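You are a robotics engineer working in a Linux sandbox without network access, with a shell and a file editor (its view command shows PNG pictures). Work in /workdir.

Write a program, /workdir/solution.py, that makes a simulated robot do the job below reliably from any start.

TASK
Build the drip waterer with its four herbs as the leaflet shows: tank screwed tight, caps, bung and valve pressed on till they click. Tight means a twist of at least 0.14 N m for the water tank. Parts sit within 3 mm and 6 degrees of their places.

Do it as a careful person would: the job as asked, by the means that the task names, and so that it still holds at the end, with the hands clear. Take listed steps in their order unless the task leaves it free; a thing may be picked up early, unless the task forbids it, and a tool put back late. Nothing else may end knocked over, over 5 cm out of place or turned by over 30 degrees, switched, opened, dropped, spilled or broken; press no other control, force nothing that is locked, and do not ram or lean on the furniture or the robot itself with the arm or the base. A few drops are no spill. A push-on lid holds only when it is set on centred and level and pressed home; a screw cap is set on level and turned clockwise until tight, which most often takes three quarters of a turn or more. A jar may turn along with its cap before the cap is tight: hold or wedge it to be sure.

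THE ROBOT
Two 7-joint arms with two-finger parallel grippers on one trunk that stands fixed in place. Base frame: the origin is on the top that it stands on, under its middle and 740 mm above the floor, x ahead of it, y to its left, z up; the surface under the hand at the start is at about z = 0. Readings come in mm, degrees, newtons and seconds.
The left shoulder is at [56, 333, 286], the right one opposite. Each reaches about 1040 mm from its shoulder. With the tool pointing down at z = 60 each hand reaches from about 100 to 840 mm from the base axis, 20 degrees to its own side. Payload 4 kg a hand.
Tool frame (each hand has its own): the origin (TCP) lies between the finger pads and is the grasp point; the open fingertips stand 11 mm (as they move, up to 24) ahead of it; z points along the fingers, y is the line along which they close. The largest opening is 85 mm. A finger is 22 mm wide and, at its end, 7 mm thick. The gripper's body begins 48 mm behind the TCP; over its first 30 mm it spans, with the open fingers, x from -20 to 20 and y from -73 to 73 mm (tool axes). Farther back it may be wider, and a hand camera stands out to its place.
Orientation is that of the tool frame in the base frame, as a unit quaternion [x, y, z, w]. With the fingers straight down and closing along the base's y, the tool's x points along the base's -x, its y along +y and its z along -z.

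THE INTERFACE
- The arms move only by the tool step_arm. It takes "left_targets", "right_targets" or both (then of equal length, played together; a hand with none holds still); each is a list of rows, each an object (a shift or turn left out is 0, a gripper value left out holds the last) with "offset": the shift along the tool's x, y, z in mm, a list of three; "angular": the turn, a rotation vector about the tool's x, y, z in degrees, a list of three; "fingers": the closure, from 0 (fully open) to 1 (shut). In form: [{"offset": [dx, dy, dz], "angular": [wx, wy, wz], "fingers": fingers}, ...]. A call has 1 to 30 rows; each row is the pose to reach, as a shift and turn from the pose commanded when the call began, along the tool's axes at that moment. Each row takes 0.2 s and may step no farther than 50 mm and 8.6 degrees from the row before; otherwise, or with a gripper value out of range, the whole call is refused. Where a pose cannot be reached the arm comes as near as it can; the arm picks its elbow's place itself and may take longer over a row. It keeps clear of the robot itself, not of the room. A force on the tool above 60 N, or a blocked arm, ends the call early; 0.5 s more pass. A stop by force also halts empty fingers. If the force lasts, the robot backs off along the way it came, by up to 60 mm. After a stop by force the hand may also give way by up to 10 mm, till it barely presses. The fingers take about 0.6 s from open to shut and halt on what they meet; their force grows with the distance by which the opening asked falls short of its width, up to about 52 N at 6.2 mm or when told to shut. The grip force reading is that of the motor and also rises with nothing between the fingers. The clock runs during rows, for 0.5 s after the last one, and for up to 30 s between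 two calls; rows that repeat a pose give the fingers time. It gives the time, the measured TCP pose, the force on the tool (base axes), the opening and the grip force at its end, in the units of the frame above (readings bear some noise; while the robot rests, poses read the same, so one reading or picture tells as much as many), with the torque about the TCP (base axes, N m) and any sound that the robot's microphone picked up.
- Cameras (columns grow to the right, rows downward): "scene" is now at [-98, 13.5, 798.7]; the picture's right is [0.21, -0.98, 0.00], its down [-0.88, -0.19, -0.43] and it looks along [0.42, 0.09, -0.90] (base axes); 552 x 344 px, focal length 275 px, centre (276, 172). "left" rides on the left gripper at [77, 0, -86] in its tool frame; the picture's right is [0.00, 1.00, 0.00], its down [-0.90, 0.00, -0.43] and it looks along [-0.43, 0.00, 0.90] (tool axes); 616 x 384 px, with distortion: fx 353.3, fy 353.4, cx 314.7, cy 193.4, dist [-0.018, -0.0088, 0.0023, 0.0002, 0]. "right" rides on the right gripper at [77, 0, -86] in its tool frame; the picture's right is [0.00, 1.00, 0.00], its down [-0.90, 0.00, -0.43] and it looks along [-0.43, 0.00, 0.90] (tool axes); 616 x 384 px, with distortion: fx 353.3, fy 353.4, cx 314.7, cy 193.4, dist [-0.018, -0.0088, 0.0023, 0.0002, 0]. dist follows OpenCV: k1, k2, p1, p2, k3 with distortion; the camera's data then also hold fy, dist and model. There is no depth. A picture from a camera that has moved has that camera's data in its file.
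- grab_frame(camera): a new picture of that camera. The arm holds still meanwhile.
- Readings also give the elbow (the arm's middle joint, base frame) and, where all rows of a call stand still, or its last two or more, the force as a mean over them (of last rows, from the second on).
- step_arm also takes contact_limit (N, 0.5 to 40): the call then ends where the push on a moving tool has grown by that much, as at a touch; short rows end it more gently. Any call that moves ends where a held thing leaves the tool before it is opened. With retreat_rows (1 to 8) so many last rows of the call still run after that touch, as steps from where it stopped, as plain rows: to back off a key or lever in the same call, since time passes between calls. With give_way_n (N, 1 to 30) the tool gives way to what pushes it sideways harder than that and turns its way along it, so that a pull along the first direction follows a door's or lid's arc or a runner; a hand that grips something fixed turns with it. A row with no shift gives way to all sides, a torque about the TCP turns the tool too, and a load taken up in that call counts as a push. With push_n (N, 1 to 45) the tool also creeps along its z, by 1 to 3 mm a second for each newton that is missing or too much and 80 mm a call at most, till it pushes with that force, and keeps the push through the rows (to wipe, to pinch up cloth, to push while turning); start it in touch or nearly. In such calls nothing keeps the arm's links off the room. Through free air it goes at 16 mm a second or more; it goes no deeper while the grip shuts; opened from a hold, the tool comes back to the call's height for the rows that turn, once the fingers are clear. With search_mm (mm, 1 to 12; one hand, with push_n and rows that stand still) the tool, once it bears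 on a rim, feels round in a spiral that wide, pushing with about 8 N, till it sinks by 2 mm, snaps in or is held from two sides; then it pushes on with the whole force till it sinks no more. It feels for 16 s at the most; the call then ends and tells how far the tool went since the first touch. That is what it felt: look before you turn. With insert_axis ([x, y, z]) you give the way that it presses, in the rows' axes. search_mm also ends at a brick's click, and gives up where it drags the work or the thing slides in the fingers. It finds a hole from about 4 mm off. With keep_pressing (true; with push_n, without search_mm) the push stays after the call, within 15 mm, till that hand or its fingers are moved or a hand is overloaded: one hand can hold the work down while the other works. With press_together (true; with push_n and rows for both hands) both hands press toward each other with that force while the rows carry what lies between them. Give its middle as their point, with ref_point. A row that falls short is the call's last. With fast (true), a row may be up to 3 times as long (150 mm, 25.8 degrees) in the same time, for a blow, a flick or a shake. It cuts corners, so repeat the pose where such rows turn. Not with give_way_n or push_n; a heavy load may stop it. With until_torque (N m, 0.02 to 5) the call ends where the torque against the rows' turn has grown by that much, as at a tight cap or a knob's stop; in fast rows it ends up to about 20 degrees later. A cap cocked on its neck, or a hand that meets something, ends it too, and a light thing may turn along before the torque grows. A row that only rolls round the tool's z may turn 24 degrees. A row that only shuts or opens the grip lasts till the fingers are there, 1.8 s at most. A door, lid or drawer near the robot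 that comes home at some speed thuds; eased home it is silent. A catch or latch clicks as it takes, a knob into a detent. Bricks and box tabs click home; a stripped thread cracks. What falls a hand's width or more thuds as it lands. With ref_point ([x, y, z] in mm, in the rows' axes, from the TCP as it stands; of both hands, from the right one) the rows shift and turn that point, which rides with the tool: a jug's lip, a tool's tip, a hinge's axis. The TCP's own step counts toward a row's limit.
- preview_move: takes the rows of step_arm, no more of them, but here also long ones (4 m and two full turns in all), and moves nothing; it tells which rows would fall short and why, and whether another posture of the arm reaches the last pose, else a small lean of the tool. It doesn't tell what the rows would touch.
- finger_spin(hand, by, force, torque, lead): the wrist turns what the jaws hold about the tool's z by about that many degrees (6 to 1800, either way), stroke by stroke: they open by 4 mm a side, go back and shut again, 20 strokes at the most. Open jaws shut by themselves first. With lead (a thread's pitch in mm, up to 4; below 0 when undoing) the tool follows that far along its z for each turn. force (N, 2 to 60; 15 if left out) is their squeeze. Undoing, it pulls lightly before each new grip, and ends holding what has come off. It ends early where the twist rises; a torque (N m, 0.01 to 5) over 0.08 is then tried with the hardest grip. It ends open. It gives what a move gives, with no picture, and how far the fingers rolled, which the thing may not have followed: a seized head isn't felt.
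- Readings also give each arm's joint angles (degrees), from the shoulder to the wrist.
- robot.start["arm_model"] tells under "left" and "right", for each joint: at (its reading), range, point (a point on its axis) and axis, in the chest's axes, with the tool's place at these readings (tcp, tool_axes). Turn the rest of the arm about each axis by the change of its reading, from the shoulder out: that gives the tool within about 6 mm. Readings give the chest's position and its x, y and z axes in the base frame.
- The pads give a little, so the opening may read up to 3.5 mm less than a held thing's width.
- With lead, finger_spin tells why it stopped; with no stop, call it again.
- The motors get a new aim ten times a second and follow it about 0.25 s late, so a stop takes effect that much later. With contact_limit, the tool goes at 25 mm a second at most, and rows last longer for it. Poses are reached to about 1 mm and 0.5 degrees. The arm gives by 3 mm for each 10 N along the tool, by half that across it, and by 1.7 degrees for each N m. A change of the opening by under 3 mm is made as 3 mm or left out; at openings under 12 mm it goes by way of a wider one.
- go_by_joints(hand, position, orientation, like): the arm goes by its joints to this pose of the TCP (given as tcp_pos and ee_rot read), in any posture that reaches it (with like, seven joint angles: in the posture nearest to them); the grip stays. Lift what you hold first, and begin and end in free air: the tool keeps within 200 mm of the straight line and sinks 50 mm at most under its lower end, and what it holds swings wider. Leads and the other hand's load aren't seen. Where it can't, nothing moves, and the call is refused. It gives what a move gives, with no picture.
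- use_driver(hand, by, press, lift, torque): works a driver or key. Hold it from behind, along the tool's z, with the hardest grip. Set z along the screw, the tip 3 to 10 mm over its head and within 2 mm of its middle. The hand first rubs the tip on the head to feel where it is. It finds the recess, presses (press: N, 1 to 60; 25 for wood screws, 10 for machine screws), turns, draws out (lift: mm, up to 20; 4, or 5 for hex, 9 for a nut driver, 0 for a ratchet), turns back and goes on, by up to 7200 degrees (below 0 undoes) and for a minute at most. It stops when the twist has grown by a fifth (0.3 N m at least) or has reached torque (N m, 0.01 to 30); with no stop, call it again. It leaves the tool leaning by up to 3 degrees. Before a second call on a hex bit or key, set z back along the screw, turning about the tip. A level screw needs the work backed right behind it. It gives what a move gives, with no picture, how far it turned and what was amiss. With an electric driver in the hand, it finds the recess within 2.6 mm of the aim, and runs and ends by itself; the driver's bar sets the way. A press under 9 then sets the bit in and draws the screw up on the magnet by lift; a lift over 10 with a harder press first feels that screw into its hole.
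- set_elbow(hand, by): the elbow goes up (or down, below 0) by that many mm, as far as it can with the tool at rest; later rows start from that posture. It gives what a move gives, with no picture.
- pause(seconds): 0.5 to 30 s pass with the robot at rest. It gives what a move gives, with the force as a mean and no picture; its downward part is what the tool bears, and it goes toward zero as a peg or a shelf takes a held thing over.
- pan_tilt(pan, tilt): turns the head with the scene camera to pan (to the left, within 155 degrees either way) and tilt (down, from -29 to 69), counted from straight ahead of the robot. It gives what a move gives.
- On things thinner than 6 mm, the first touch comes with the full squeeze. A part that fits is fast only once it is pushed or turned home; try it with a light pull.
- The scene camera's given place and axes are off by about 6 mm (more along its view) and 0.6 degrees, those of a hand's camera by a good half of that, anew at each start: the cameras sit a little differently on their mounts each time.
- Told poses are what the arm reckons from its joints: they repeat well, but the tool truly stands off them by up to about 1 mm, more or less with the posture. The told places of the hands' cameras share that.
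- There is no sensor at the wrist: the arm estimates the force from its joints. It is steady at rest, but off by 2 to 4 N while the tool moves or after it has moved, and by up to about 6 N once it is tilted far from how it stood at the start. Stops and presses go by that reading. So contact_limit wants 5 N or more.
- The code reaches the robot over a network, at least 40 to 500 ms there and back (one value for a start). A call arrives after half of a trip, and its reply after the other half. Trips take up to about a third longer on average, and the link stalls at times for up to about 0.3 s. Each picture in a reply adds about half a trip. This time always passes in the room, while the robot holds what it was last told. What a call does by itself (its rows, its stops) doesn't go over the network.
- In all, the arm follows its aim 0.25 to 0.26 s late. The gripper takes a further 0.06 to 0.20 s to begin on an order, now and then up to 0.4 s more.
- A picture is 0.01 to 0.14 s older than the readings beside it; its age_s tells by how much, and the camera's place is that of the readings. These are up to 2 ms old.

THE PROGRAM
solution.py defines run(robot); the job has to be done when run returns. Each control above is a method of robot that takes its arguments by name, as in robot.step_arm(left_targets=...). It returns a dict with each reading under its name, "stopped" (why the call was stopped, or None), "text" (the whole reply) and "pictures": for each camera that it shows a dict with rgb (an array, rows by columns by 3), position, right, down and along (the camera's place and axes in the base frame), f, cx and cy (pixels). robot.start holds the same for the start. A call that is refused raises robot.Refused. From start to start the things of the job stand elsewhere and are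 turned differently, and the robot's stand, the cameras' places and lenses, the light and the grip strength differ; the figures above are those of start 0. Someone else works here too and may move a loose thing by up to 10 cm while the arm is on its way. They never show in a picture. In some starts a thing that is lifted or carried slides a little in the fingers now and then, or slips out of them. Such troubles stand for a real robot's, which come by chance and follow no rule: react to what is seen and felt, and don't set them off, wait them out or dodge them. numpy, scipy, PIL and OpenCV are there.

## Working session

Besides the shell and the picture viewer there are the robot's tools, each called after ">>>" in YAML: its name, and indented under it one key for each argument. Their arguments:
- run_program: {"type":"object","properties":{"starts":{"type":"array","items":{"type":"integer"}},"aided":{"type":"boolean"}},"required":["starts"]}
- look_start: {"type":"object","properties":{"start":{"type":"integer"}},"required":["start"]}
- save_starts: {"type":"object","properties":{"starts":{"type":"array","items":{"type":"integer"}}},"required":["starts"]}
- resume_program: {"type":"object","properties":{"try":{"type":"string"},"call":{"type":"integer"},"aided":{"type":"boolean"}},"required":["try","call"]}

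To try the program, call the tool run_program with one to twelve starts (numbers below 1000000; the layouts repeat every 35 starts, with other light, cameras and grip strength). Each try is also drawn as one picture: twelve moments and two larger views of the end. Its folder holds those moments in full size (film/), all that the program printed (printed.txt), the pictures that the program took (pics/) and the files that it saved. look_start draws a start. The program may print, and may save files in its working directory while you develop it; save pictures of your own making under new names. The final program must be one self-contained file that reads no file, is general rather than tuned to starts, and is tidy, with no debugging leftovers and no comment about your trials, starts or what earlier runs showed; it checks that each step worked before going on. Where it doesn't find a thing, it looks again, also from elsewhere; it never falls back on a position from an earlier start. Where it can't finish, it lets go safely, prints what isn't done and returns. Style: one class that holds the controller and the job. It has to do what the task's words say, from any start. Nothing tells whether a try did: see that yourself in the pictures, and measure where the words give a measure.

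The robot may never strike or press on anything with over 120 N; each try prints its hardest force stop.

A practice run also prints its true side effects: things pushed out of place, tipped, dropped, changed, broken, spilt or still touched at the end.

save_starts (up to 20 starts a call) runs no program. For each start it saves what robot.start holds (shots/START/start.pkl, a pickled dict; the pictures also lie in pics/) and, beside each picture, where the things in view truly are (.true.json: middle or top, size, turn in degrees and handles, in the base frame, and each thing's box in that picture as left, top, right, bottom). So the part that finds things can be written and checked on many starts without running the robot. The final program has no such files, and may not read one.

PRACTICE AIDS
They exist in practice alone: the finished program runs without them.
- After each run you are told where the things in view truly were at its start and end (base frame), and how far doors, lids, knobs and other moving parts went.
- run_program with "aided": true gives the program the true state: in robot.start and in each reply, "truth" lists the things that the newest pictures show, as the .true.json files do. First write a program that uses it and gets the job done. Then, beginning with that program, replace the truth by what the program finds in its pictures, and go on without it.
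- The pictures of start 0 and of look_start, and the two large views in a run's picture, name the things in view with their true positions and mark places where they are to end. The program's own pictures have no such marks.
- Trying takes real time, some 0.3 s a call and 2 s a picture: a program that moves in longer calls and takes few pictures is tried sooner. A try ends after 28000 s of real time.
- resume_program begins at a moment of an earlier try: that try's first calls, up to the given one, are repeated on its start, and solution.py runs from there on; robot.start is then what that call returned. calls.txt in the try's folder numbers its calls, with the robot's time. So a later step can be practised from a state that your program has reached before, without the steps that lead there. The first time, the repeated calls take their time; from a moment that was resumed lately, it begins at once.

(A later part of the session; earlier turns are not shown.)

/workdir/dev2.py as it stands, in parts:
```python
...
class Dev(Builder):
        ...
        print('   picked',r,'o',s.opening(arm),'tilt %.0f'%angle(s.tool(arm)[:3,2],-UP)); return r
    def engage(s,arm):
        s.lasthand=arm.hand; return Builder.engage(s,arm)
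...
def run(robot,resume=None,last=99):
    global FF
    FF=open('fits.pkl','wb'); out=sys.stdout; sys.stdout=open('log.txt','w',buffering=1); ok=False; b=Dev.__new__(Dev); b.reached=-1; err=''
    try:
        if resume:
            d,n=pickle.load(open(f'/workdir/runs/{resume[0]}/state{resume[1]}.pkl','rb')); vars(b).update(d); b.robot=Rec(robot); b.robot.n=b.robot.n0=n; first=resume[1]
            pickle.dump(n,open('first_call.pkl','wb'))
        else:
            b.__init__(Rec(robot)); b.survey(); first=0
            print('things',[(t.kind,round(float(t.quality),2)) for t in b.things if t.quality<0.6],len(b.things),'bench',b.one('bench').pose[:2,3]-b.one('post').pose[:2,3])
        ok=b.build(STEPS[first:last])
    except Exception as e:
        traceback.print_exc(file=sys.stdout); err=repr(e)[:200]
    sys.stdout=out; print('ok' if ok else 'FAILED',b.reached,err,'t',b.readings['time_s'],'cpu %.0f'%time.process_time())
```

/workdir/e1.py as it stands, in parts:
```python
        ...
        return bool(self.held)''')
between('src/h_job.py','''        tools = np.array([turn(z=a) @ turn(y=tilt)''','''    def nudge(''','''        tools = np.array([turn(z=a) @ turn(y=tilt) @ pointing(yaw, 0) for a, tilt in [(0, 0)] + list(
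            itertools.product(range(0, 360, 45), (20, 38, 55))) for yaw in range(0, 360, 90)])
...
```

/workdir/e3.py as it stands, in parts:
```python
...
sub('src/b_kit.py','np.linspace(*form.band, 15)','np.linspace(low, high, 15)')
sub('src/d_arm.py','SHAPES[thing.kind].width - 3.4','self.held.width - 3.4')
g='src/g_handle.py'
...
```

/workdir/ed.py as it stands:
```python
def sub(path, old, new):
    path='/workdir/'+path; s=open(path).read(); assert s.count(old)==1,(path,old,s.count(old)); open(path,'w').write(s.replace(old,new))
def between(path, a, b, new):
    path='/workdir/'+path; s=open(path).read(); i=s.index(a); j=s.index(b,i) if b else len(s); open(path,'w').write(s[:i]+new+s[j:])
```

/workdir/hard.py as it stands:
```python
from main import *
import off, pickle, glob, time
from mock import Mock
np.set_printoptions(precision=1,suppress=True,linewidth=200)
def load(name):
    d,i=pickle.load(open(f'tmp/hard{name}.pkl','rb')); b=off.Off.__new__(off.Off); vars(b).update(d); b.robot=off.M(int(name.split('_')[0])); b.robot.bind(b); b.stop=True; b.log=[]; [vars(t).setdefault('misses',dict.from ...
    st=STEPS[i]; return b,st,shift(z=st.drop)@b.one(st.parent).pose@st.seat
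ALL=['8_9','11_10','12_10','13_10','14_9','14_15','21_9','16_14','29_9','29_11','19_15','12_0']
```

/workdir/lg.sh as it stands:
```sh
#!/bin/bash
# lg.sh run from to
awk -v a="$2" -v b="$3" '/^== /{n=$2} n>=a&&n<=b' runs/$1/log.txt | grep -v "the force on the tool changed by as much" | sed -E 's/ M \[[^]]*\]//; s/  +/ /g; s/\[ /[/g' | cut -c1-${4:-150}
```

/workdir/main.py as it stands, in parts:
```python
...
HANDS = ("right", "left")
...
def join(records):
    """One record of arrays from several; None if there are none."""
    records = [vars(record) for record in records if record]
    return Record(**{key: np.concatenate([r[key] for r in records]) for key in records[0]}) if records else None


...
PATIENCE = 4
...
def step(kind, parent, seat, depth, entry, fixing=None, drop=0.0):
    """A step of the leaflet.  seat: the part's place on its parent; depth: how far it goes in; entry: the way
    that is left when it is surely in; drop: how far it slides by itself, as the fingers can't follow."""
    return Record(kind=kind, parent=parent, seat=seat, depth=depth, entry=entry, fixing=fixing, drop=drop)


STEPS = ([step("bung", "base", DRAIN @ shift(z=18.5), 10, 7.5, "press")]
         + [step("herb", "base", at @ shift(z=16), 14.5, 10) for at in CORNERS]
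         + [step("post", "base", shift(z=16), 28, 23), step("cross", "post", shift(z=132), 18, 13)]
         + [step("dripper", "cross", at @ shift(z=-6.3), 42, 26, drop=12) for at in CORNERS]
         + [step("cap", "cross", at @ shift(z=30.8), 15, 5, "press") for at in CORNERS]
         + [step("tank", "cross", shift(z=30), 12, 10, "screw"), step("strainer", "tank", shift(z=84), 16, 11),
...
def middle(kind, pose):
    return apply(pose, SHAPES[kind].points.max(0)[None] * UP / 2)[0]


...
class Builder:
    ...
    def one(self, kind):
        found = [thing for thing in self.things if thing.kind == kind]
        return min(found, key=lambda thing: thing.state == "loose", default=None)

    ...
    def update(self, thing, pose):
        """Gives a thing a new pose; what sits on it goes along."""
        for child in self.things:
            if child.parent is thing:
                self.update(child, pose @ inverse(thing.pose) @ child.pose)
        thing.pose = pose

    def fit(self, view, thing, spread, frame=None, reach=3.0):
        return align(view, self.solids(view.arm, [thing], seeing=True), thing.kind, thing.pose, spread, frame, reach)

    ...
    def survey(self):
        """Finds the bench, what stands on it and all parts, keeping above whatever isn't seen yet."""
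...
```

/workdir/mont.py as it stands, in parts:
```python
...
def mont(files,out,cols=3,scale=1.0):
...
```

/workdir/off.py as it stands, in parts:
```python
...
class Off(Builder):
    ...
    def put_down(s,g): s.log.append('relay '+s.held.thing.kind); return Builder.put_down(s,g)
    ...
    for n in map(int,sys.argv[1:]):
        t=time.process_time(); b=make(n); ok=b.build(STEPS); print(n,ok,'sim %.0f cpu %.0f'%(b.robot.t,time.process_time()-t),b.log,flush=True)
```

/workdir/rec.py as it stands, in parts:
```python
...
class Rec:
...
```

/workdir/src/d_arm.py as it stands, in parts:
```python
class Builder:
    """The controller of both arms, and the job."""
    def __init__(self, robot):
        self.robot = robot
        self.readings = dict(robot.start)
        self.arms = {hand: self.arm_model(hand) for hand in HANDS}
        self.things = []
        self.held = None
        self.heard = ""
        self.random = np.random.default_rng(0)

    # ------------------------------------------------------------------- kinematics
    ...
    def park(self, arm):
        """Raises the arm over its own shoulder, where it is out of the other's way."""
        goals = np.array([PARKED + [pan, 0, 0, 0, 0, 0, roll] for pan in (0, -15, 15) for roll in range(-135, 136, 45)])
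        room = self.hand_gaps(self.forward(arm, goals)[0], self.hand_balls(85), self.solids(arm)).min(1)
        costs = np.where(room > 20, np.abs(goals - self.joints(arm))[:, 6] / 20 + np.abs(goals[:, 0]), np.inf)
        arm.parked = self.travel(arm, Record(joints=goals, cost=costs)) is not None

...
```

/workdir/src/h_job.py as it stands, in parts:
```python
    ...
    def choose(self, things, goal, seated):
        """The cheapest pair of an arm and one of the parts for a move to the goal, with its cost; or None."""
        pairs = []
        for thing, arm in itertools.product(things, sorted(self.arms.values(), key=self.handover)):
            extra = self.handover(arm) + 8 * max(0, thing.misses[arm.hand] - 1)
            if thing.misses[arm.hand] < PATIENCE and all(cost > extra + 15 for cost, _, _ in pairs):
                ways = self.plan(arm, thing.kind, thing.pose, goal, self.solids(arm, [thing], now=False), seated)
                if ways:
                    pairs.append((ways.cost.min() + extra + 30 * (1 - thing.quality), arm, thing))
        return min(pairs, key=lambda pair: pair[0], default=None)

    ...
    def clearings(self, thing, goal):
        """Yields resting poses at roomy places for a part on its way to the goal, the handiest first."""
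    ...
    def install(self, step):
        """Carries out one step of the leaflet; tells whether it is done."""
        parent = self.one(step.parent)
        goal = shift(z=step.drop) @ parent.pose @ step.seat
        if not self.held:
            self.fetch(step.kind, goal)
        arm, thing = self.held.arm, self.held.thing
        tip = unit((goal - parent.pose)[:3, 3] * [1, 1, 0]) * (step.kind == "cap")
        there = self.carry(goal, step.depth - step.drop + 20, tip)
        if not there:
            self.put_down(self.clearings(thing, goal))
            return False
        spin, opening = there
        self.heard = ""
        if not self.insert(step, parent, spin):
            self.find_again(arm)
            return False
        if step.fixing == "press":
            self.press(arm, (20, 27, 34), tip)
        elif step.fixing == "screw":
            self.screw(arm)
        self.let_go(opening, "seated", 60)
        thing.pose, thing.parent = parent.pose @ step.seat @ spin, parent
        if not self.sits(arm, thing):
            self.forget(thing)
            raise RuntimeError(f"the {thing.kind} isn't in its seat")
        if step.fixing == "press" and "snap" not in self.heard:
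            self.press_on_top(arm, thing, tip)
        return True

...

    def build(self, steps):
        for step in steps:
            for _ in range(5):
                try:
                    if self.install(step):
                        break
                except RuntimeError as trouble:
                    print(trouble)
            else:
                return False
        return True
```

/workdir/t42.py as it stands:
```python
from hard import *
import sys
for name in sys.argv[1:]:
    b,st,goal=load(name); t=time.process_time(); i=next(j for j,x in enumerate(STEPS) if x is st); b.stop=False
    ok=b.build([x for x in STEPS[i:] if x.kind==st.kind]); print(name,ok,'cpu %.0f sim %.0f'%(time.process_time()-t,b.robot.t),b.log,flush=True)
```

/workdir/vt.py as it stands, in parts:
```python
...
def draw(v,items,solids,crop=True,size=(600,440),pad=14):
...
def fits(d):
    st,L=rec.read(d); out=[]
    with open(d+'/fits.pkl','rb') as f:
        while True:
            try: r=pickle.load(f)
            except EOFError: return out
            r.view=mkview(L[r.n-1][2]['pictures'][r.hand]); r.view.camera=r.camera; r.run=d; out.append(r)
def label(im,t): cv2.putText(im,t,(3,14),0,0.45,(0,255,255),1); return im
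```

```bash
cd /workdir && cat > e2.py <<'EOF'
from ed import *
sub('src/d_arm.py','''        self.held = None
        self.heard = ""
''','''        self.held = None
        self.heard = ""
        self.barred = None
''')
sub('src/h_job.py','''            if thing.misses[arm.hand] < PATIENCE and all(cost > extra + 15 for cost, _, _ in pairs):''','''            able = thing.misses[arm.hand] < PATIENCE and not (seated and arm is self.barred)
            if able and all(cost > extra + 15 for cost, _, _ in pairs):''')
sub('src/h_job.py','''        if not there:
            self.put_down(''','''        if not there:
            self.barred = arm
            self.put_down(''')
between('src/h_job.py','''    def build(self, steps):''',None,'''    def achieve(self, step):
        """Tries a step till it is done."""
        self.barred = None
        for _ in range(6):
            try:
                if self.install(step):
                    return
            except RuntimeError as trouble:
                print(f"Trying again, as {trouble}.")
                self.barred = None
        raise RuntimeError(f"the {step.kind} couldn't be fitted")

    def finish(self):
        """Puts down what is still held and takes both hands away."""
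        if self.held:
            self.put_down(self.clearings(self.held.thing, self.held.thing.pose))
        for arm in self.arms.values():
            if not arm.parked:
                self.park(arm)

    def work(self, steps):
        steps = list(steps)
        try:
            if not self.things:
                self.survey()
            while steps:
                self.achieve(steps[0])
                del steps[0]
        except (RuntimeError, self.robot.Refused) as trouble:
            print(f"Stopped, as {trouble}. Not fitted: {', '.join(step.kind for step in steps)}.")
        try:
            self.finish()
        except (RuntimeError, self.robot.Refused) as trouble:
            print(f"The hands aren't put away, as {trouble}.")
        return not steps


def run(robot):
    Builder(robot).work(STEPS)
''')
sub('dev2.py','''            b.__init__(Rec(robot)); b.survey(); first=0
            print('things',[(t.kind,round(float(t.quality),2)) for t in b.things if t.quality<0.6],len(b.things),'bench',b.one('bench').pose[:2,3]-b.one('post').pose[:2,3])
        ok=b.build(STEPS[first:last])''','''            b.__init__(Rec(robot)); first=0
        ok=b.work(STEPS[first:last])''')
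sub('dev2.py','''    def engage(s,arm):''','''    def survey(b):
        Builder.survey(b); print('things',[(t.kind,round(float(t.quality),2)) for t in b.things if t.quality<0.6],len(b.things),'bench',b.one('bench').pose[:2,3]-b.one('post').pose[:2,3])
    def shove(s,arm,t,st,way): print(f'  nudge {t.kind} {arm.hand} {middle(t.kind,t.pose)[:2].round()} by {way[:2].round()} tool {st[:3,2].round(1)}'); return Builder.shove(s,arm,t,st,way)
    def engage(s,arm):''')
sub('dev2.py','''vars(b).update(d); b.robot''','''b.barred=None; vars(b).update(d); [vars(t).setdefault('misses',dict.fromkeys(HANDS,0)) for t in b.things]; b.robot''')
sub('off.py','ok=b.build(STEPS)','ok=b.work(STEPS)')
sub('t42.py','b.build(','b.work(')
sub('hard.py','vars(b).update(d);','b.barred=None; vars(b).update(d);')
EOF
python3 e2.py && python3 build.py && cat rec.py && export OMP_NUM_THREADS=1 && timeout 500 python3 t42.py 29_9 | cut -c1-400; printf "import sys; sys.path.insert(0,'/workdir')\nfrom dev2 import run\n" > solution.py; ls runs/024_start0
```

```text
"""records all calls and replies for offline replay"""
import pickle, time
class Rec:
    def __init__(s,robot,verbose=False):
        s._r=robot; s.start=robot.start; s.Refused=robot.Refused; s._f=open('log.pkl','wb'); pickle.dump(robot.start,s._f); s.n=0; s.verbose=verbose
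    def __getattr__(s,name):
        def call(**k):
            s.n+=1
            try: r=getattr(s._r,name)(**k)
            except s.Refused as e:
                pickle.dump((name,k,str(e)),s._f); s._f.flush(); print('   REFUSED',name,str(e)[:200]); raise
            pickle.dump((name,k,r),s._f); s._f.flush(); s.last=r
            std=('left joints','right joints','time_s','left_','right_','chest','head')
            if name!='grab_frame':
                for l in r['text'].split('\n'):
                    if l and not l.startswith(std): print(f'   [{s.n}]',l[:260])
            return r
        return call
def read(path):
    out=[]
    with open(path+'/log.pkl','rb') as f:
        while True:
            try: out.append(pickle.load(f))
            except EOFError: return out[0],out[1:]
class Replay:
    class Refused(Exception): pass
    class End(BaseException): pass
    def __init__(s,path): s.start,s.L=read(path); s.n=0
    def __getattr__(s,name):
        def call(**k):
            if s.n>=len(s.L) or s.L[s.n][0]!=name: raise s.End(f'{s.n} {name}')
            r=s.L[s.n][2]; s.n+=1
            if isinstance(r,str): raise s.Refused(r)
            return r
        return call
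29_9 True cpu 16 sim 162 ['relay dripper', 'nudge dripper left [  52. -193.] by [-59.   8.] tool [-0.3  0.  -0.9]', 'relay dripper', 'relay dripper']
calls.txt
film
film.png
first_call.pkl
fits.pkl
log.pkl
log.txt
pics
printed.txt
solution.py
state15.pkl
state16.pkl
state17.pkl
state18.pkl
```

>>> run_program:
  starts: [1,5,8,12,14,19]
  aided: true

```text
start 1: the program ran to its end; ended at 1482 s after 694 calls; force stops 0; side effects: none; picture: runs/031_start1/film.png
truly, at the start (base frame, mm): waterer base middle [347.0, 73.0, 22.0], turned -80.0 degrees; square post middle [462.0, -205.0, 79.0], turned -90.0 degrees; pipe cross middle [254.0, 324.0, 21.0], turned -30.0 degrees; potted herb middle [158.0, -99.0, 42.0], turned 147.0 degrees; dripper middle [245.0, -336.0, 6.0], turned 115.0 degrees; potted herb middle [30.0, -231.0, 42.0], turned -59.0 degrees; dripper middle [96.0, 130.0, 6.0], turned 121.0 degrees; potted herb middle [286.0, -123.0, 42.0], turned 123.0 degrees; dripper middle [515.0, -143.0, 6.0], turned -149.0 degrees; potted herb middle [429.0, -328.0, 42.0], turned 174.0 degrees; dripper middle [344.0, -150.0, 6.0], turned 16.0 degrees; tank strainer middle [429.0, 313.0, 16.0], turned -12.0 degrees; tank lid middle [269.0, 492.0, 15.0], turned 75.0 degrees; dripper cap middle [266.0, -213.0, 10.0], turned 80.0 degrees; dripper cap middle [288.0, -263.0, 10.0], turned 103.0 degrees; dripper cap middle [337.0, -307.0, 10.0], turned -162.0 degrees
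truly, at the end (base frame, mm): waterer base middle [347.0, 73.0, 22.0], turned -80.0 degrees; square post middle [347.0, 73.0, 91.0], turned -170.0 degrees; pipe cross middle [347.0, 74.0, 169.0], turned 9.0 degrees; potted herb middle [300.0, 7.0, 58.0], turned 71.0 degrees; potted herb middle [280.0, 121.0, 58.0], turned -63.0 degrees; potted herb middle [394.0, 140.0, 58.0], turned -167.0 degrees; potted herb middle [414.0, 26.0, 58.0], turned -118.0 degrees; tank strainer middle [347.0, 73.0, 276.0], turned -16.0 degrees; tank lid middle [347.0, 73.0, 299.0], turned 12.0 degrees; dripper cap middle [299.0, 7.0, 189.0], turned 62.0 degrees; dripper cap middle [280.0, 121.0, 189.0], turned -157.0 degrees; dripper cap middle [395.0, 140.0, 189.0], turned -110.0 degrees; dripper cap middle [414.0, 26.0, 189.0], turned -105.0 degrees; water tank middle [347.0, 74.0, 228.0], turned 174.0 degrees; air valve middle [349.0, 72.0, 321.0], turned 4.0 degrees; drain bung middle [270.0, 60.0, 31.0], turned -119.0 degrees
ok 18  t 1481.5 cpu 127

start 5: the program ran to its end; ended at 2724 s after 1289 calls; force stops 0; side effects: none; picture: runs/031_start5/film.png
truly, at the start (base frame, mm): waterer base middle [309.0, -150.0, 22.0], turned -90.0 degrees; square post middle [462.0, -455.0, 79.0], turned -90.0 degrees; pipe cross middle [256.0, 59.0, 21.0], turned -87.0 degrees; potted herb middle [87.0, -171.0, 42.0], turned 117.0 degrees; dripper middle [219.0, -302.0, 6.0], turned 162.0 degrees; potted herb middle [250.0, -408.0, 42.0], turned -4.0 degrees; dripper middle [497.0, -527.0, 6.0], turned 129.0 degrees; potted herb middle [322.0, -310.0, 42.0], turned 118.0 degrees; dripper middle [223.0, -569.0, 6.0], turned 9.0 degrees; potted herb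 middle [331.0, -464.0, 42.0], turned -76.0 degrees; dripper middle [331.0, -553.0, 6.0], turned 5.0 degrees; tank strainer middle [391.0, 57.0, 16.0], turned -51.0 degrees; tank lid middle [333.0, 218.0, 15.0], turned 81.0 degrees; dripper cap middle [384.0, -553.0, 10.0], turned 1.0 degrees; dripper cap middle [459.0, -220.0, 10.0], turned 60.0 degrees; dripper cap middle [589.0, -394.0, 10.0], turned -65.0 degrees
truly, at the end (base frame, mm): waterer base middle [309.0, -150.0, 22.0], turned -90.0 degrees; square post middle [462.0, -455.0, 79.0], turned -90.0 degrees; pipe cross middle [256.0, 59.0, 21.0], turned -87.0 degrees; potted herb middle [87.0, -171.0, 42.0], turned 117.0 degrees; dripper middle [219.0, -302.0, 6.0], turned 162.0 degrees; potted herb middle [250.0, -408.0, 42.0], turned -4.0 degrees; potted herb middle [322.0, -310.0, 42.0], turned 118.0 degrees; potted herb middle [331.0, -464.0, 42.0], turned -76.0 degrees; dripper middle [331.0, -553.0, 6.0], turned 5.0 degrees; tank strainer middle [391.0, 57.0, 16.0], turned -51.0 degrees; tank lid middle [333.0, 218.0, 15.0], turned 81.0 degrees; dripper cap middle [384.0, -553.0, 10.0], turned 1.0 degrees; dripper cap middle [459.0, -220.0, 10.0], turned 60.0 degrees; dripper cap middle [589.0, -394.0, 10.0], turned -65.0 degrees; dripper cap middle [289.0, -544.0, 10.0], turned 8.0 degrees; water tank middle [540.0, 199.0, 30.0], turned 25.0 degrees
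FAILED 0  t 2723.7 cpu 289

start 8: the program ran to its end; ended at 38 s after 25 calls; force stops 0; side effects: none; picture: runs/031_start8/film.png
truly, at the start (base frame, mm): waterer base middle [296.0, -480.0, 22.0], turned -85.0 degrees; square post middle [462.0, -755.0, 79.0], turned -90.0 degrees; pipe cross middle [146.0, -159.0, 21.0], turned 82.0 degrees; potted herb middle [47.0, -640.0, 42.0], turned 102.0 degrees; dripper middle [613.0, -745.0, 6.0], turned 158.0 degrees; potted herb middle [78.0, -831.0, 42.0], turned -12.0 degrees; dripper middle [92.0, -498.0, 6.0], turned -169.0 degrees; potted herb middle [265.0, -778.0, 42.0], turned 107.0 degrees; dripper middle [542.0, -776.0, 6.0], turned 150.0 degrees; potted herb middle [297.0, -910.0, 42.0], turned -83.0 degrees; dripper middle [367.0, -760.0, 6.0], turned 151.0 degrees; tank strainer middle [351.0, -194.0, 16.0], turned 143.0 degrees; tank lid middle [229.0, -295.0, 15.0], turned -178.0 degrees; dripper cap middle [124.0, -602.0, 10.0], turned 165.0 degrees; dripper cap middle [145.0, -770.0, 10.0], turned -101.0 degrees; dripper cap middle [328.0, -654.0, 10.0], turned -66.0 degrees
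truly, at the end (base frame, mm): waterer base middle [296.0, -480.0, 22.0], turned -85.0 degrees; square post middle [462.0, -755.0, 79.0], turned -90.0 degrees; pipe cross middle [146.0, -159.0, 21.0], turned 82.0 degrees; potted herb middle [47.0, -640.0, 42.0], turned 102.0 degrees; dripper middle [367.0, -760.0, 6.0], turned 151.0 degrees; tank strainer middle [351.0, -194.0, 16.0], turned 143.0 degrees; tank lid middle [229.0, -295.0, 15.0], turned -178.0 degrees; dripper cap middle [328.0, -654.0, 10.0], turned -66.0 degrees; dripper cap middle [447.0, -379.0, 10.0], turned 79.0 degrees; water tank middle [524.0, -115.0, 30.0], turned -170.0 degrees
FAILED -1  t 38.4 cpu 2

start 12: the program ran to its end; ended at 441 s after 239 calls; force stops 0; side effects: none; picture: runs/031_start12/film.png
truly, at the start (base frame, mm): waterer base middle [294.0, 54.0, 22.0], turned -89.0 degrees; square post middle [462.0, -255.0, 79.0], turned -90.0 degrees; pipe cross middle [252.0, 317.0, 21.0], turned -28.0 degrees; potted herb middle [22.0, -205.0, 42.0], turned -167.0 degrees; dripper middle [263.0, -170.0, 6.0], turned -22.0 degrees; potted herb middle [207.0, -101.0, 42.0], turned -4.0 degrees; dripper middle [496.0, -222.0, 6.0], turned 161.0 degrees; potted herb middle [362.0, -101.0, 42.0], turned 166.0 degrees; dripper middle [352.0, -304.0, 6.0], turned -178.0 degrees; potted herb middle [59.0, -97.0, 42.0], turned -8.0 degrees; dripper middle [359.0, -231.0, 6.0], turned 15.0 degrees; tank strainer middle [396.0, 326.0, 16.0], turned -84.0 degrees; tank lid middle [415.0, 219.0, 15.0], turned -98.0 degrees; dripper cap middle [350.0, -410.0, 10.0], turned -7.0 degrees; dripper cap middle [210.0, -280.0, 10.0], turned 56.0 degrees; dripper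 cap middle [269.0, -246.0, 10.0], turned 90.0 degrees
truly, at the end (base frame, mm): waterer base middle [294.0, 54.0, 22.0], turned -89.0 degrees; square post middle [462.0, -255.0, 79.0], turned -90.0 degrees; pipe cross middle [252.0, 317.0, 21.0], turned -28.0 degrees; potted herb middle [22.0, -205.0, 42.0], turned -167.0 degrees; dripper middle [263.0, -170.0, 6.0], turned -22.0 degrees; potted herb middle [207.0, -101.0, 42.0], turned -4.0 degrees; dripper middle [496.0, -222.0, 6.0], turned 161.0 degrees; potted herb middle [362.0, -101.0, 42.0], turned 166.0 degrees; dripper middle [352.0, -304.0, 6.0], turned -178.0 degrees; potted herb middle [59.0, -97.0, 42.0], turned -8.0 degrees; dripper middle [359.0, -231.0, 6.0], turned 15.0 degrees; tank strainer middle [396.0, 326.0, 16.0], turned -84.0 degrees; tank lid middle [415.0, 219.0, 15.0], turned -98.0 degrees; dripper cap middle [350.0, -410.0, 10.0], turned -7.0 degrees; dripper cap middle [210.0, -280.0, 10.0], turned 56.0 degrees; dripper cap middle [269.0, -246.0, 10.0], turned 90.0 degrees
FAILED 0  t 440.9 cpu 76

start 14: the program ran to its end; ended at 568 s after 304 calls; force stops 0; side effects: drip nozzle3 is still touched; picture: runs/031_start14/film.png
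truly, at the start (base frame, mm): waterer base middle [309.0, 50.0, 22.0], turned -90.0 degrees; square post middle [462.0, -255.0, 79.0], turned -90.0 degrees; pipe cross middle [237.0, 268.0, 21.0], turned 12.0 degrees; potted herb middle [229.0, -108.0, 42.0], turned 93.0 degrees; dripper middle [110.0, 0.0, 6.0], turned -5.0 degrees; potted herb middle [367.0, -376.0, 42.0], turned 127.0 degrees; dripper middle [593.0, -197.0, 6.0], turned -70.0 degrees; potted herb middle [623.0, -287.0, 42.0], turned -164.0 degrees; dripper middle [168.0, -312.0, 6.0], turned -165.0 degrees; potted herb middle [202.0, -218.0, 42.0], turned -162.0 degrees; dripper middle [556.0, -247.0, 6.0], turned -101.0 degrees; tank strainer middle [430.0, 318.0, 16.0], turned 4.0 degrees; tank lid middle [422.0, 221.0, 15.0], turned -104.0 degrees; dripper cap middle [167.0, -61.0, 10.0], turned -41.0 degrees; dripper cap middle [90.0, -144.0, 10.0], turned 0.0 degrees; dripper cap middle [270.0, -184.0, 10.0], turned -14.0 degrees
truly, at the end (base frame, mm): waterer base middle [309.0, 50.0, 22.0], turned -90.0 degrees; square post middle [309.0, 49.0, 91.0], turned 0.0 degrees; pipe cross middle [309.0, 48.0, 169.0], turned -1.0 degrees; potted herb middle [367.0, 109.0, 58.0], turned 78.0 degrees; dripper middle [110.0, 0.0, 6.0], turned -5.0 degrees; potted herb middle [367.0, -8.0, 58.0], turned -157.0 degrees; potted herb middle [251.0, -8.0, 58.0], turned -117.0 degrees; dripper middle [168.0, -312.0, 6.0], turned -165.0 degrees; potted herb middle [251.0, 108.0, 58.0], turned -117.0 degrees; dripper middle [365.0, -8.0, 207.0], turned -121.0 degrees; tank strainer middle [430.0, 318.0, 16.0], turned 4.0 degrees; tank lid middle [422.0, 221.0, 15.0], turned -104.0 degrees; dripper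 cap middle [167.0, -61.0, 10.0], turned -41.0 degrees; dripper cap middle [90.0, -144.0, 10.0], turned 0.0 degrees; dripper cap middle [270.0, -184.0, 10.0], turned -14.0 degrees; dripper cap middle [316.0, -113.0, 10.0], turned 157.0 degrees
FAILED 7  t 567.6 cpu 58

start 19: the program ran to its end; ended at 3268 s after 1949 calls; force stops 0; side effects: drip vent on the floor; picture: runs/031_start19/film.png
truly, at the start (base frame, mm): waterer base middle [223.0, 142.0, 22.0], turned -90.0 degrees; square post middle [462.0, -155.0, 79.0], turned -90.0 degrees; pipe cross middle [305.0, 371.0, 21.0], turned -98.0 degrees; potted herb middle [410.0, -300.0, 42.0], turned 92.0 degrees; dripper middle [462.0, 205.0, 6.0], turned 179.0 degrees; potted herb middle [314.0, -113.0, 42.0], turned -120.0 degrees; dripper middle [130.0, -133.0, 6.0], turned 22.0 degrees; potted herb middle [279.0, -26.0, 42.0], turned -61.0 degrees; dripper middle [144.0, -73.0, 6.0], turned 104.0 degrees; potted herb middle [565.0, -118.0, 42.0], turned 101.0 degrees; dripper middle [580.0, -216.0, 6.0], turned -171.0 degrees; tank strainer middle [540.0, 443.0, 16.0], turned -53.0 degrees; tank lid middle [439.0, 294.0, 15.0], turned -112.0 degrees; dripper cap middle [82.0, -157.0, 10.0], turned 105.0 degrees; dripper cap middle [344.0, -319.0, 10.0], turned -70.0 degrees; dripper cap middle [446.0, 135.0, 10.0], turned -3.0 degrees
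truly, at the end (base frame, mm): waterer base middle [223.0, 142.0, 22.0], turned -91.0 degrees; square post middle [223.0, 142.0, 91.0], turned 179.0 degrees; pipe cross middle [223.0, 142.0, 169.0], turned -91.0 degrees; potted herb middle [166.0, 201.0, 58.0], turned -30.0 degrees; potted herb middle [282.0, 200.0, 58.0], turned -92.0 degrees; potted herb middle [164.0, 86.0, 58.0], turned -78.0 degrees; potted herb middle [280.0, 84.0, 58.0], turned 85.0 degrees; tank strainer middle [224.0, 143.0, 276.0], turned -84.0 degrees; tank lid middle [224.0, 143.0, 299.0], turned -171.0 degrees; dripper cap middle [280.0, 83.0, 189.0], turned -135.0 degrees; dripper cap middle [164.0, 85.0, 189.0], turned 170.0 degrees; dripper cap middle [166.0, 201.0, 189.0], turned 150.0 degrees; water tank middle [223.0, 142.0, 228.0], turned -137.0 degrees; drain bung middle [145.0, 143.0, 31.0], turned 37.0 degrees
FAILED 18  t 3267.9 cpu 335
```

```bash
cd /workdir; cat runs/031_start8/log.txt | cut -c1-200; echo ------5; grep -v "force on the tool changed" runs/031_start5/log.txt | cut -c1-170 | head -40; echo ------12; grep -v "force on the tool changed" runs/031_start12/log.txt | cut -c1-170 | head -50
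```

```text
Stopped, as the leaflet wasn't found. Not fitted: bung, herb, herb, herb, herb, post, cross, dripper, dripper, dripper, dripper, cap, cap, cap, cap, tank, strainer, lid, valve.
------5
  [22] find_rack rack sup 0.81 n 27 ch [-0.2 -0.2  0.   0.   0.  -0.3] at [ 433.6 -405.3   15.5] err None None
  [28] measure_base base sup 0.99 n 667 ch [ 2.9  1.5  0.   0.   0.  -0. ] at [ 308.3 -150.5   22. ] err [-0.7 -0.5  0. ] (-90.0, 0)
things [] 23 bench [ 270.2 -267.6]
== 0 bung call 102 t 220.4 cpu 30
  pick right bung [ 135.3 -386.9   12.5] seated
  [110] confirm bung sup 0.55 n 49 ch [  1.7  -1.    0.    0.    0.  -19.7] at [ 131.4 -384.6   11.7] err None None
   picked False o 85.0 tilt 30
  nudge bung right [ 131. -385.] by [  8. -59.] tool [-0.4  0.4 -0.8]
   [115] right hand out of reach, approached as far as the arm can: row 1 (row 1: the arm would meet the robot's body; short by 4.0 mm and 0.0 degrees)
  pick right bung [ 137.6 -388.4   12.5] seated
  [124] confirm bung sup 0.51 n 49 ch [  1.9  -1.4   0.    0.    0.  -18.8] at [ 131.1 -384.3   11.7] err None None
   picked False o 85.0 tilt 30
  nudge bung left [ 131. -384.] by [ 23. -55.] tool [-0.4 -0.4 -0.8]
  pick right bung [ 130.3 -417.1   11.6] seated
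  [167] confirm bung sup 0.76 n 46 ch [ 0.5 -1.   0.   0.   0.   0. ] at [ 131.5 -423.3   12.5] err None None
   picked False o 85.0 tilt 30
  pick right bung [ 131.5 -423.3   12.5] seated
  [169] confirm bung sup 0.57 n 46 ch [ 0.2 -1.2  0.   0.   0.   0. ] at [ 133.5 -423.    12.5] err None None
   picked True o 22.0 tilt 30
  [178] fit_held bung sup 0.50 n 50 ch [ 0.1 -0.5  0.9 -0.1 -2.9  0.1] at [ 229.1 -150.7   59.8] err None None
  [178] held bung slide [  2.5  -0.5   6.6  -0.1 -17.1   0. ] err None None
  [178] locate base sup 0.89 n 703 ch [ 0.8  0.2 -0.3  0.   0.   0. ] at [ 309.1 -150.3   21.7] err [ 0.1 -0.3 -0.3] (-90.0, 0)
    left 4.3 | t 404.6 right [233.2, -150.3, 68.9] F [0.0, -0.9, 1.1] M [0.07, 0.03, -0.19] o 22.0
    pushed, left 4.3 | t 407.0 right [233.2, -150.5, 68.9] F [-0.9, -2.0, 13.5] M [0.11, 0.11, -0.19] o 22.0
    pressed 20 | t 411.6 right [234.2, -150.6, 68.7] F [0.1, -2.7, 19.4] M [0.1, 0.13, -0.17] o 22.0
    pressed 27 | t 413.9 right [235.3, -150.7, 68.3] F [3.8, -5.1, 26.9] M [0.21, 0.27, -0.19] o 21.5
    pressed 34 | t 416.2 right [235.8, -150.7, 68.1] F [3.5, -5.3, 33.4] M [0.21, 0.26, -0.17] o 21.5
Trying again, as the bung slipped out of the fingers.
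== 0 bung call 186 t 419.0 cpu 49
   [187] stopped (right hand): the held thing left the tool; the commanded pose is now the measured one
Trying again, as a move fell short: stopped (right hand): the held thing left the tool; the commanded pose is now the measured one.
== 0 bung call 187 t 421.2 cpu 50
Trying again, as no bung was found.
== 0 bung call 413 t 904.2 cpu 108
Trying again, as no bung was found.
== 0 bung call 728 t 1550.5 cpu 167
Trying again, as no bung was found.
== 0 bung call 1048 t 2208.4 cpu 233
Trying again, as no bung was found.
Stopped, as the bung couldn't be fitted. Not fitted: bung, herb, herb, herb, herb, post, cross, dripper, dripper, dripper, dripper, cap, cap, cap, cap, tank, strainer, li
------12
  [25] find_rack rack sup 0.78 n 36 ch [0.5 1.  0.  0.  0.  0.4] at [ 435.4 -203.6   15.5] err None None
  [32] measure_base base sup 1.00 n 648 ch [ 3.2 -0.6  0.   0.   0.   4.1] at [295.6  54.5  22. ] err [ 1.6  0.5 -0. ] (-89.0, 0)
things [('valve', 0.53), ('bung', 0.51), ('dripper', 0.57)] 23 bench [ 278.2 -279.3]
== 0 bung call 137 t 239.1 cpu 28
  pick left bung [ 375.4 -270.8   11.6] seated
  [152] confirm bung sup 0.77 n 35 ch [ 2.   1.3  0.   0.   0.  12.3] at [ 377.5 -269.6   11.6] err None None
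   picked False o 85.0 tilt 30
Trying again, as the bung is out of reach.
== 0 bung call 152 t 262.1 cpu 33
  pick left bung [ 372.7 -270.4   12.5] seated
  [175] confirm bung sup 0.62 n 47 ch [ 0.3 -0.4  0.   0.   0.  -5.5] at [ 369.4 -274.1   11.7] err None None
   picked False o 85.0 tilt 0
Trying again, as the bung is out of reach.
== 0 bung call 175 t 307.4 cpu 44
  pick left bung [ 373.2 -270.2   12.5] seated
  [198] confirm bung sup 0.90 n 39 ch [ 1.4 -2.   0.   0.   0.  -2.1] at [ 374.6 -272.2   11.7] err None None
   picked False o 85.0 tilt 0
  pick left bung [ 374.6 -272.2   11.7] seated
  [200] confirm bung sup 0.86 n 37 ch [ 1.5  1.5  0.   0.   0.  12. ] at [ 376.1 -270.7   11.7] err None None
   picked False o 85.0 tilt 30
Trying again, as the bung is out of reach.
== 0 bung call 200 t 358.8 cpu 58
Trying again, as the bung is out of reach.
== 0 bung call 212 t 383.1 cpu 64
Trying again, as the bung is out of reach.
== 0 bung call 222 t 404.8 cpu 70
Trying again, as the bung is out of reach.
Stopped, as the bung couldn't be fitted. Not fitted: bung, herb, herb, herb, herb, post, cross, dripper, dripper, dripper, dripper, cap, cap, cap, cap, tank, strainer, li
```

```bash
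cd /workdir && cat vt.py t30.py mont.py; ls runs/031_start5/pics | head -50 | tr '\n' ' '
```

```text
from main import *
import main, pickle, lib0
from mont import mont
np.set_printoptions(precision=2,suppress=True,linewidth=200)
def mkview(p,mount=np.eye(4),gain=None):
    cam=np.eye(4); cam[:3,:3]=Rotation.from_matrix(np.c_[p['right'],p['down'],p['along']]).as_matrix(); cam[:3,3]=p['position']
    rgb=cv2.GaussianBlur(p['rgb'].astype(np.float32),(0,0),0.6)
    return Record(camera=cam@mount,told=cam,rgb=rgb,logs=np.log(rgb+8),focal=np.array([p['f'],p.get('fy',p['f'])]),centre=np.array([p['cx'],p['cy']]),distortion=np.array(p.get('dist',np.zeros(5)),float))
def handsolids(v,w): 
    tool=v.told@inverse(CAMERA); return gather([(tool,f) for f in fingers(w)])
def draw(v,items,solids,crop=True,size=(600,440),pad=14):
    U=[];N=[]
    for kind,pose in items:
        P,n,c=outline(v,kind,pose,solids)
        if len(P): U.append(project(v,apply(pose,P))); N.append(n)
    if not U: U=[np.array([[0,0],[615,383.]])]; N=[np.zeros((2,2))]
    U=np.vstack(U); N=np.vstack(N); H,W=v.rgb.shape[:2]
    lo=np.clip(U.min(0)-pad,0,[W-16,H-14]).astype(int); hi=np.clip(U.max(0)+pad,lo+10,[W,H]).astype(int)
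    if not crop: lo=np.array([0,0]); hi=np.array([W,H])
    sc=min(size[0]/(hi-lo)[0],size[1]/(hi-lo)[1])
    im=cv2.resize(np.ascontiguousarray(v.rgb[lo[1]:hi[1],lo[0]:hi[0],::-1]),None,fx=sc,fy=sc,interpolation=cv2.INTER_CUBIC); im=(255*(im.clip(0,255)/255.)**0.65).astype('uint8')
    for u,n in zip(U,N):
        a=(u-lo+0.5)*sc-0.5; cv2.line(im,tuple(a.round().astype(int).tolist()),tuple((a+n*(3 if crop else 0)).round().astype(int).tolist()),(255,255,0),1)
    return im
import rec
def fits(d):
    st,L=rec.read(d); out=[]
    with open(d+'/fits.pkl','rb') as f:
        while True:
            try: r=pickle.load(f)
            except EOFError: return out
            r.view=mkview(L[r.n-1][2]['pictures'][r.hand]); r.view.camera=r.camera; r.run=d; out.append(r)
def label(im,t): cv2.putText(im,t,(3,14),0,0.45,(0,255,255),1); return im
import rec,sys,numpy as np
from dev2 import truth_list,NAMES
st,L=rec.read('runs/'+sys.argv[1]); a,b=int(sys.argv[2]),int(sys.argv[3]); kinds=sys.argv[4:]
import os,pickle
f='runs/'+sys.argv[1]+'/first_call.pkl'; n0=pickle.load(open(f,'rb')) if os.path.exists(f) else 0
for i,(n,k,r) in enumerate(L,n0+1):
    if a<=i<=b and isinstance(r,dict):
        h=k.get('hand') or k.get('camera') or ('left' if 'left_targets' in k else 'right')
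        print(i,n[:5],h,*([r['time_s'],r[h+'_tcp_pos'],r[h+'_opening'],r[h+'_wrist_force'],r.get('heard') or ''] if 'time_s' in r else []),[(t['centre'],t['tilt']) for t in truth_list(r) if NAMES.get(t['name']) in kinds])
import sys,cv2,numpy as np
def mont(files,out,cols=3,scale=1.0):
    ims=[cv2.imread(f) if isinstance(f,str) else f for f in files]
    ims=[cv2.resize(i,None,fx=scale,fy=scale,interpolation=cv2.INTER_CUBIC if scale>1 else cv2.INTER_AREA) if scale!=1 else i for i in ims]
    h=max(i.shape[0] for i in ims); w=max(i.shape[1] for i in ims)
    rows=(len(ims)+cols-1)//cols
    M=np.zeros((rows*h,cols*w,3),np.uint8)
    for k,i in enumerate(ims):
        M[k//cols*h:k//cols*h+i.shape[0],k%cols*w:k%cols*w+i.shape[1]]=i
        if isinstance(files[k],str): cv2.putText(M,files[k].split('/')[-1][:-4],(k%cols*w+3,k//cols*h+12),0,0.4,(0,255,255),1)
    cv2.imwrite(out,M)
if __name__=='__main__':
    mont(sys.argv[4:],sys.argv[1],int(sys.argv[2]),float(sys.argv[3]))
000_left.json 000_left.png 000_right.json 000_right.png 000_scene.json 000_scene.png 002_scene.json 002_scene.png 004_scene.json 004_scene.png 022_right.json 022_right.png 027_right.json 027_right.png 031_right.json 031_right.png 035_right.json 035_right.png 039_right.json 039_right.png 047_right.json 047_right.png 052_right.json 052_right.png 059_right.json 059_right.png 063_right.json 063_right.png 067_right.json 067_right.png 071_right.json 071_right.png 079_right.json 079_right.png 085_right.json 085_right.png 088_right.json 088_right.png 093_right.json 093_right.png 098_right.json 098_right.png 1009_left.json 1009_left.png 1012_left.json 1012_left.png 1016_left.json 1016_left.png 1020_left.json 1020_left.png 
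```

```bash
cd /workdir && cat > pf.py <<'EOF'
"""pf.py run[:n,n] ... : draws the logged fits (by picture number or kind) into tmp/a.png"""
from vt import *
import sys
ims=[]
for a in sys.argv[1:]:
    run,sel=a.split(':'); sel=sel.split(',')
    for r in fits('runs/'+run):
        if (str(r.n) in sel or r.kind in sel or f'{r.n}{r.kind}' in sel or f'{r.who}.{r.kind}' in sel) and not (r.who=='fit_held' and r.spread[0]>1):
            ims.append(label(draw(r.view,[(r.kind,r.fit.pose)],r.solids,size=(300,230),pad=22),f'{run[4:]} {r.n} {r.who[:4]} {r.fit.support:.2f}'))
mont(ims[:20],'tmp/a.png',min(5,len(ims)))
EOF
python3 pf.py 031_start5:bung 031_start12:bung
```

```text
(no output)
```

View /workdir/tmp/a.png

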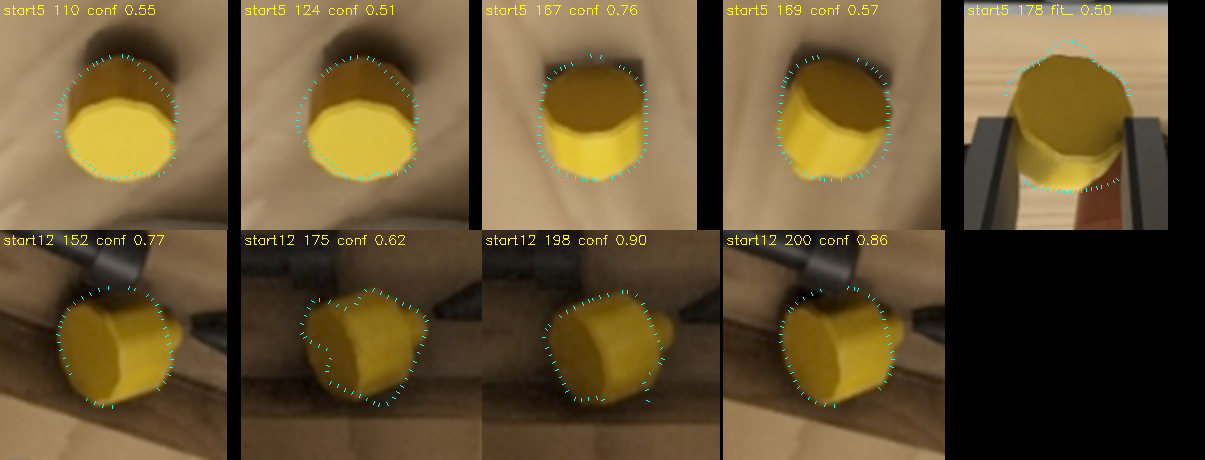

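```bash
cd /workdir && ./lg.sh 031_start1 15 18 170; echo -----; ./lg.sh 031_start14 7 7 190 | head -50
```

```text
== 15 tank call 562 t 1110.7 cpu 100
 pick left tank [508. 469.8 29.5] ('to', array([482.5, 442.5, 0. ]), array([0., 0., 1.]))
 [568] confirm tank sup 0.98 n 136 ch [0.1 0.4 0. 0. 0. -0.4] at [509. 468.7 29.5] err None None
 picked True o 58.9 tilt 30
 [578] fit_held tank sup 0.83 n 128 ch [-0.1 -0. 0.3 -0.2 -0.6 0.4] at [482.6 442.4 99.6] err None None
 [578] held tank slide [0. -0.1 0.3 -0.2 -0.6 0.4] err None None
 pick left tank [482.5 442.5 50. ] seated
 [585] confirm tank sup 0.77 n 352 ch [-0.4 -0.3 0. 0. 0. 0. ] at [482.1 442.2 50. ] err None None
 picked True o 58.9 tilt 0
 [595] fit_held tank sup 0.41 n 248 ch [-0.2 0.1 0.1 -0.5 -0.4 0. ] at [345.9 74.1 260. ] err None None
 [595] held tank slide [-0.1 0. 0.1 -0.5 -0.4 0. ] err None None
 [595] locate cross sup 0.93 n 154 ch [0.5 -0.5 0.3 0.4 -0.2 0.1] at [346.7 73.5 169.3] err [-0.3 0.5 0.3] (11.0, 0)
 left 6.3 | t 1196.8 left [347.1, 73.1, 261.3] F [-0.5, -0.3, 0.2] o 58.9
 pushed, left 5.9 | t 1198.8 left [347.4, 72.3, 260.9] F [-1.9, 1.4, 11.2] o 58.9
 [599] fingers rolled: 880.0
 [599] strokes: 6
 [600] fingers rolled: 193.0
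 [600] strokes: 4
 [600] stopped: the twist at the wrist rose to the torque asked for
 spun 1073.0 | t 1299.0 left [346.3, 74.7, 257.7] F [-0.4, -0.5, 1.1] o 72.8
 [603] sits tank sup 0.52 n 422 ch [0.3 0.2 -0.1 -0.1 0. 0. ] at [347. 73.7 227.9] err None None
== 16 strainer call 603 t 1302.5 cpu 120
 pick left strainer [428.1 313.8 15.5] seated
 [609] confirm strainer sup 0.90 n 176 ch [0.4 -0.6 0. 0. 0. 0. ] at [428.5 313.2 15.5] err [-0.5 0.2 -0.5] (-12.0, 0)
 picked True o 58.9 tilt 0
 [618] fit_held strainer sup 0.61 n 276 ch [-0.3 -0.1 0.4 -0.1 -0.1 0. ] at [346.6 73.7 313. ] err [-0.4 0.7 -1. ] (-16.0, 0)
 [618] held strainer slide [-0.3 -0.1 0.4 -0.1 -0.1 0. ] err [-0.4 0.7 -1. ] 0
 [618] locate tank sup 0.33 n 180 ch [0.2 -0.3 -0. -0.1 0. 0. ] at [346.9 73.2 228. ] err None None
 left -1.9 | t 1335.5 left [347.1, 72.8, 297.3] F [0.0, 0.2, 0.3] o 58.9
 [623] sits strainer sup 0.97 n 183 ch [0.5 -0.5 -1.2 0.2 -0.3 0. ] at [347.4 72.7 276.3] err [0.4 -0.3 0.3] (-16.0, 0)
== 17 lid call 623 t 1339.3 cpu 122
 pick left lid [269.3 492.9 15. ] seated
 [629] confirm lid sup 1.00 n 116 ch [0.6 -0.5 0. 0. 0. 0. ] at [268.1 492. 15. ] err [-0.9 -0. 0. ] (75.0, 0)
 picked True o 22.0 tilt 0
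 [639] fit_held lid sup 0.71 n 120 ch [-1.1 0.1 1.3 0. -0.3 0. ] at [347.9 73.2 326.6] err [0.9 0.2 -1.4] (11.0, 0)
 [639] held lid slide [-1.1 0.1 1.3 0. -0.3 0. ] err [0.9 0.2 -1.4] 0
 [639] locate strainer sup 1.00 n 37 ch [0.2 -0.1 -1.1 1.3 -0.8 0. ] at [347.2 73.2 276.4] err [0.2 0.2 0.4] (-16.0, 0)
 left -2.5 | t 1375.4 left [346.1, 71.9, 330.0] F [-0.7, 0.3, 0.0] o 22.0
 [644] sits lid sup 0.99 n 87 ch [-0.2 0.4 -4.1 -0.4 -0.5 0. ] at [347. 73.6 297.9] err [-0. 0.6 -1.1] (12.0, 0)
== 18 valve call 644 t 1378.8 cpu 124
 pick right valve [172.7 -13.3 8.7] seated
 [659] confirm valve sup 1.00 n 39 ch [0.2 -0.3 0. 0. 0. 0.1] at [172.4 -13.5 8.7] err None None
 picked True o 18.0 tilt 30
 [669] fit_held valve sup 0.52 n 33 ch [-2.5 -0. 2. -0.1 8.1 -0.2] at [345.2 74.5 347.2] err None None
 [669] held valve slide [-12.5 -0.1 11.4 0. 17. 0. ] err None None
 [669] locate lid sup 0.48 n 29 ch [1.5 -1.6 0. -0.1 -0.4 0. ] at [348.6 71.6 302. ] err [1.6 -1.4 3. ] (12.0, 0)
 left -1.4 | t 1435.3 right [364.0, 61.7, 353.3] F [-2.2, -0.6, 1.5] o 18.0
 pressed 20 | t 1439.6 right [363.0, 62.5, 345.8] F [-1.3, -0.1, 15.8] o 18.0
 pressed 27 | t 1441.7 right [363.2, 63.1, 340.8] F [-2.0, 0.4, 27.7] o 18.0
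 pressed 34 | t 1443.8 right [362.9, 63.8, 338.7] F [-3.0, 1.3, 31.6] o 17.6
 eased | t 1445.9 right [363.6, 62.4, 339.6] F [-2.0, 0.7, 6.3] o 17.6
 [679] sits valve sup 0.74 n 31 ch [-2.9 1.6 1.4 -0.3 -1.7 0. ] at [345.8 73.2 320.9] err None None
 pressed 25 | t 1459.5 right [355.0, 68.7, 354.3] F [-1.0, 1.0, 25.7] o 0.0
 pressed 35 | t 1461.7 right [354.4, 68.8, 353.9] F [-1.5, 0.6, 35.5] o 0.0
 pressed 45 | t 1463.8 right [354.4, 69.4, 353.6] F [-3.3, 0.7, 45.6] o 0.0
 pressed 45 | t 1465.9 right [354.1, 69.1, 353.6] F [-3.0, 1.1, 44.6] o 0.0
 eased | t 1468.0 right [355.4, 68.0, 355.0] F [-0.6, 1.6, 5.2] o 0.0
-----
== 7 dripper call 275 t 509.4 cpu 50
 pick right dripper [556. -246.7 6.2] seated
 [280] confirm dripper sup 0.92 n 51 ch [0.5 -0.6 0. 0. 0. -1. ] at [556. -248.4 6.2] err [0. -1.4 0.2] (-101.0, 86)
 picked True o 14.3 tilt 26
 [289] fit_held dripper sup 0.36 n 42 ch [1.3 0.2 0.1 0.1 -1.3 0.1] at [365.1 -8.2 230.7] err [-0.9 -0.2 0.7] (-120.0, 1)
 [289] held dripper slide [4.1 0. -10.3 0. 9.2 0. ] err [1.1 -2.4 12.5] 1
 [289] locate cross sup 0.98 n 287 ch [0.5 -0.7 0.6 -0.1 0.2 1.6] at [308.6 49. 169.6] err [-0.4 -1. 0.6] (1.0, 0)
 left 33.6 | t 546.9 right [380.9, -19.2, 218.6] F [-1.2, 1.0, 1.9] o 14.3
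 [293] fit_held dripper sup 0.57 n 46 ch [-1.4 -0.2 -0.7 0.3 -1.4 0.3] at [368.5 -9. 220.8] err [2.5 -3. 11.8] (-120.0, 6)
 [293] held dripper slide [3. 0. -8.2 -0.2 -5.1 -0.3] err [6. -5.7 18.8] 6
 [293] locate cross sup 0.98 n 337 ch [0.7 0.2 0.7 -0.1 0.3 -0.5] at [309.3 49.3 169.7] err [0.3 -0.7 0.7] (1.0, 0)
 left 27.3 | t 554.0 right [377.1, -16.9, 205.3] F [-0.4, -0.9, 0.7] o 14.3
 [297] fit_held dripper sup 0.74 n 50 ch [0.4 0.1 -0.2 -0.2 1. -0.3] at [366.3 -7.1 222.2] err [5.3 -5.1 18.2] (-120.0, 5)
 [297] held dripper slide [0.2 0. -0.2 -0.2 1. -0.3] err [5.3 -5.1 18.2] 5
 [297] locate cross sup 0.98 n 330 ch [-4.4 4.1 1. -3.6 -3.2 -0.6] at [304.9 53.4 170. ] err [-0.1 -0.6 0. ] (0.0, 5)
 left 46.7 | t 560.4 right [370.7, -10.8, 225.2] F [1.0, 1.1, 1.5] o 14.3
 [301] fit_held dripper sup 0.78 n 50 ch [-0.8 0.3 -0.8 -0.4 -3.1 -0.6] at [360.1 -1.6 229.1] err [5.1 -2.6 18.1] (-121.0, 16)
 [301] held dripper slide [-0.2 0.3 -0.8 -0.4 -3.1 -0.6] err [5.1 -2.6 18.1] 16
 [301] locate cross sup 0.97 n 332 ch [4.3 -3.8 0.7 -0.1 0.1 -0.2] at [309.2 49.6 169.7] err [0.2 -0.4 0.7] (0.0, 0)
 left 46.0 | t 566.1 right [375.9, -18.3, 223.4] F [0.1, 2.6, 0.3] o 14.3
Trying again, as the dripper doesn't go in.
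== 7 dripper call 304 t 567.6 cpu 56
Trying again, as there is no place to put the dripper down.
== 7 dripper call 304 t 567.6 cpu 56
Trying again, as there is no place to put the dripper down.
== 7 dripper call 304 t 567.6 cpu 57
Trying again, as there is no place to put the dripper down.
== 7 dripper call 304 t 567.6 cpu 57
Trying again, as there is no place to put the dripper down.
== 7 dripper call 304 t 567.6 cpu 58
Trying again, as there is no place to put the dripper down.
Stopped, as the dripper couldn't be fitted. Not fitted: dripper, dripper, dripper, dripper, cap, cap, cap, cap, tank, strainer, lid, valve.
The hands aren't put away, as there is no place to put the dripper down.
```

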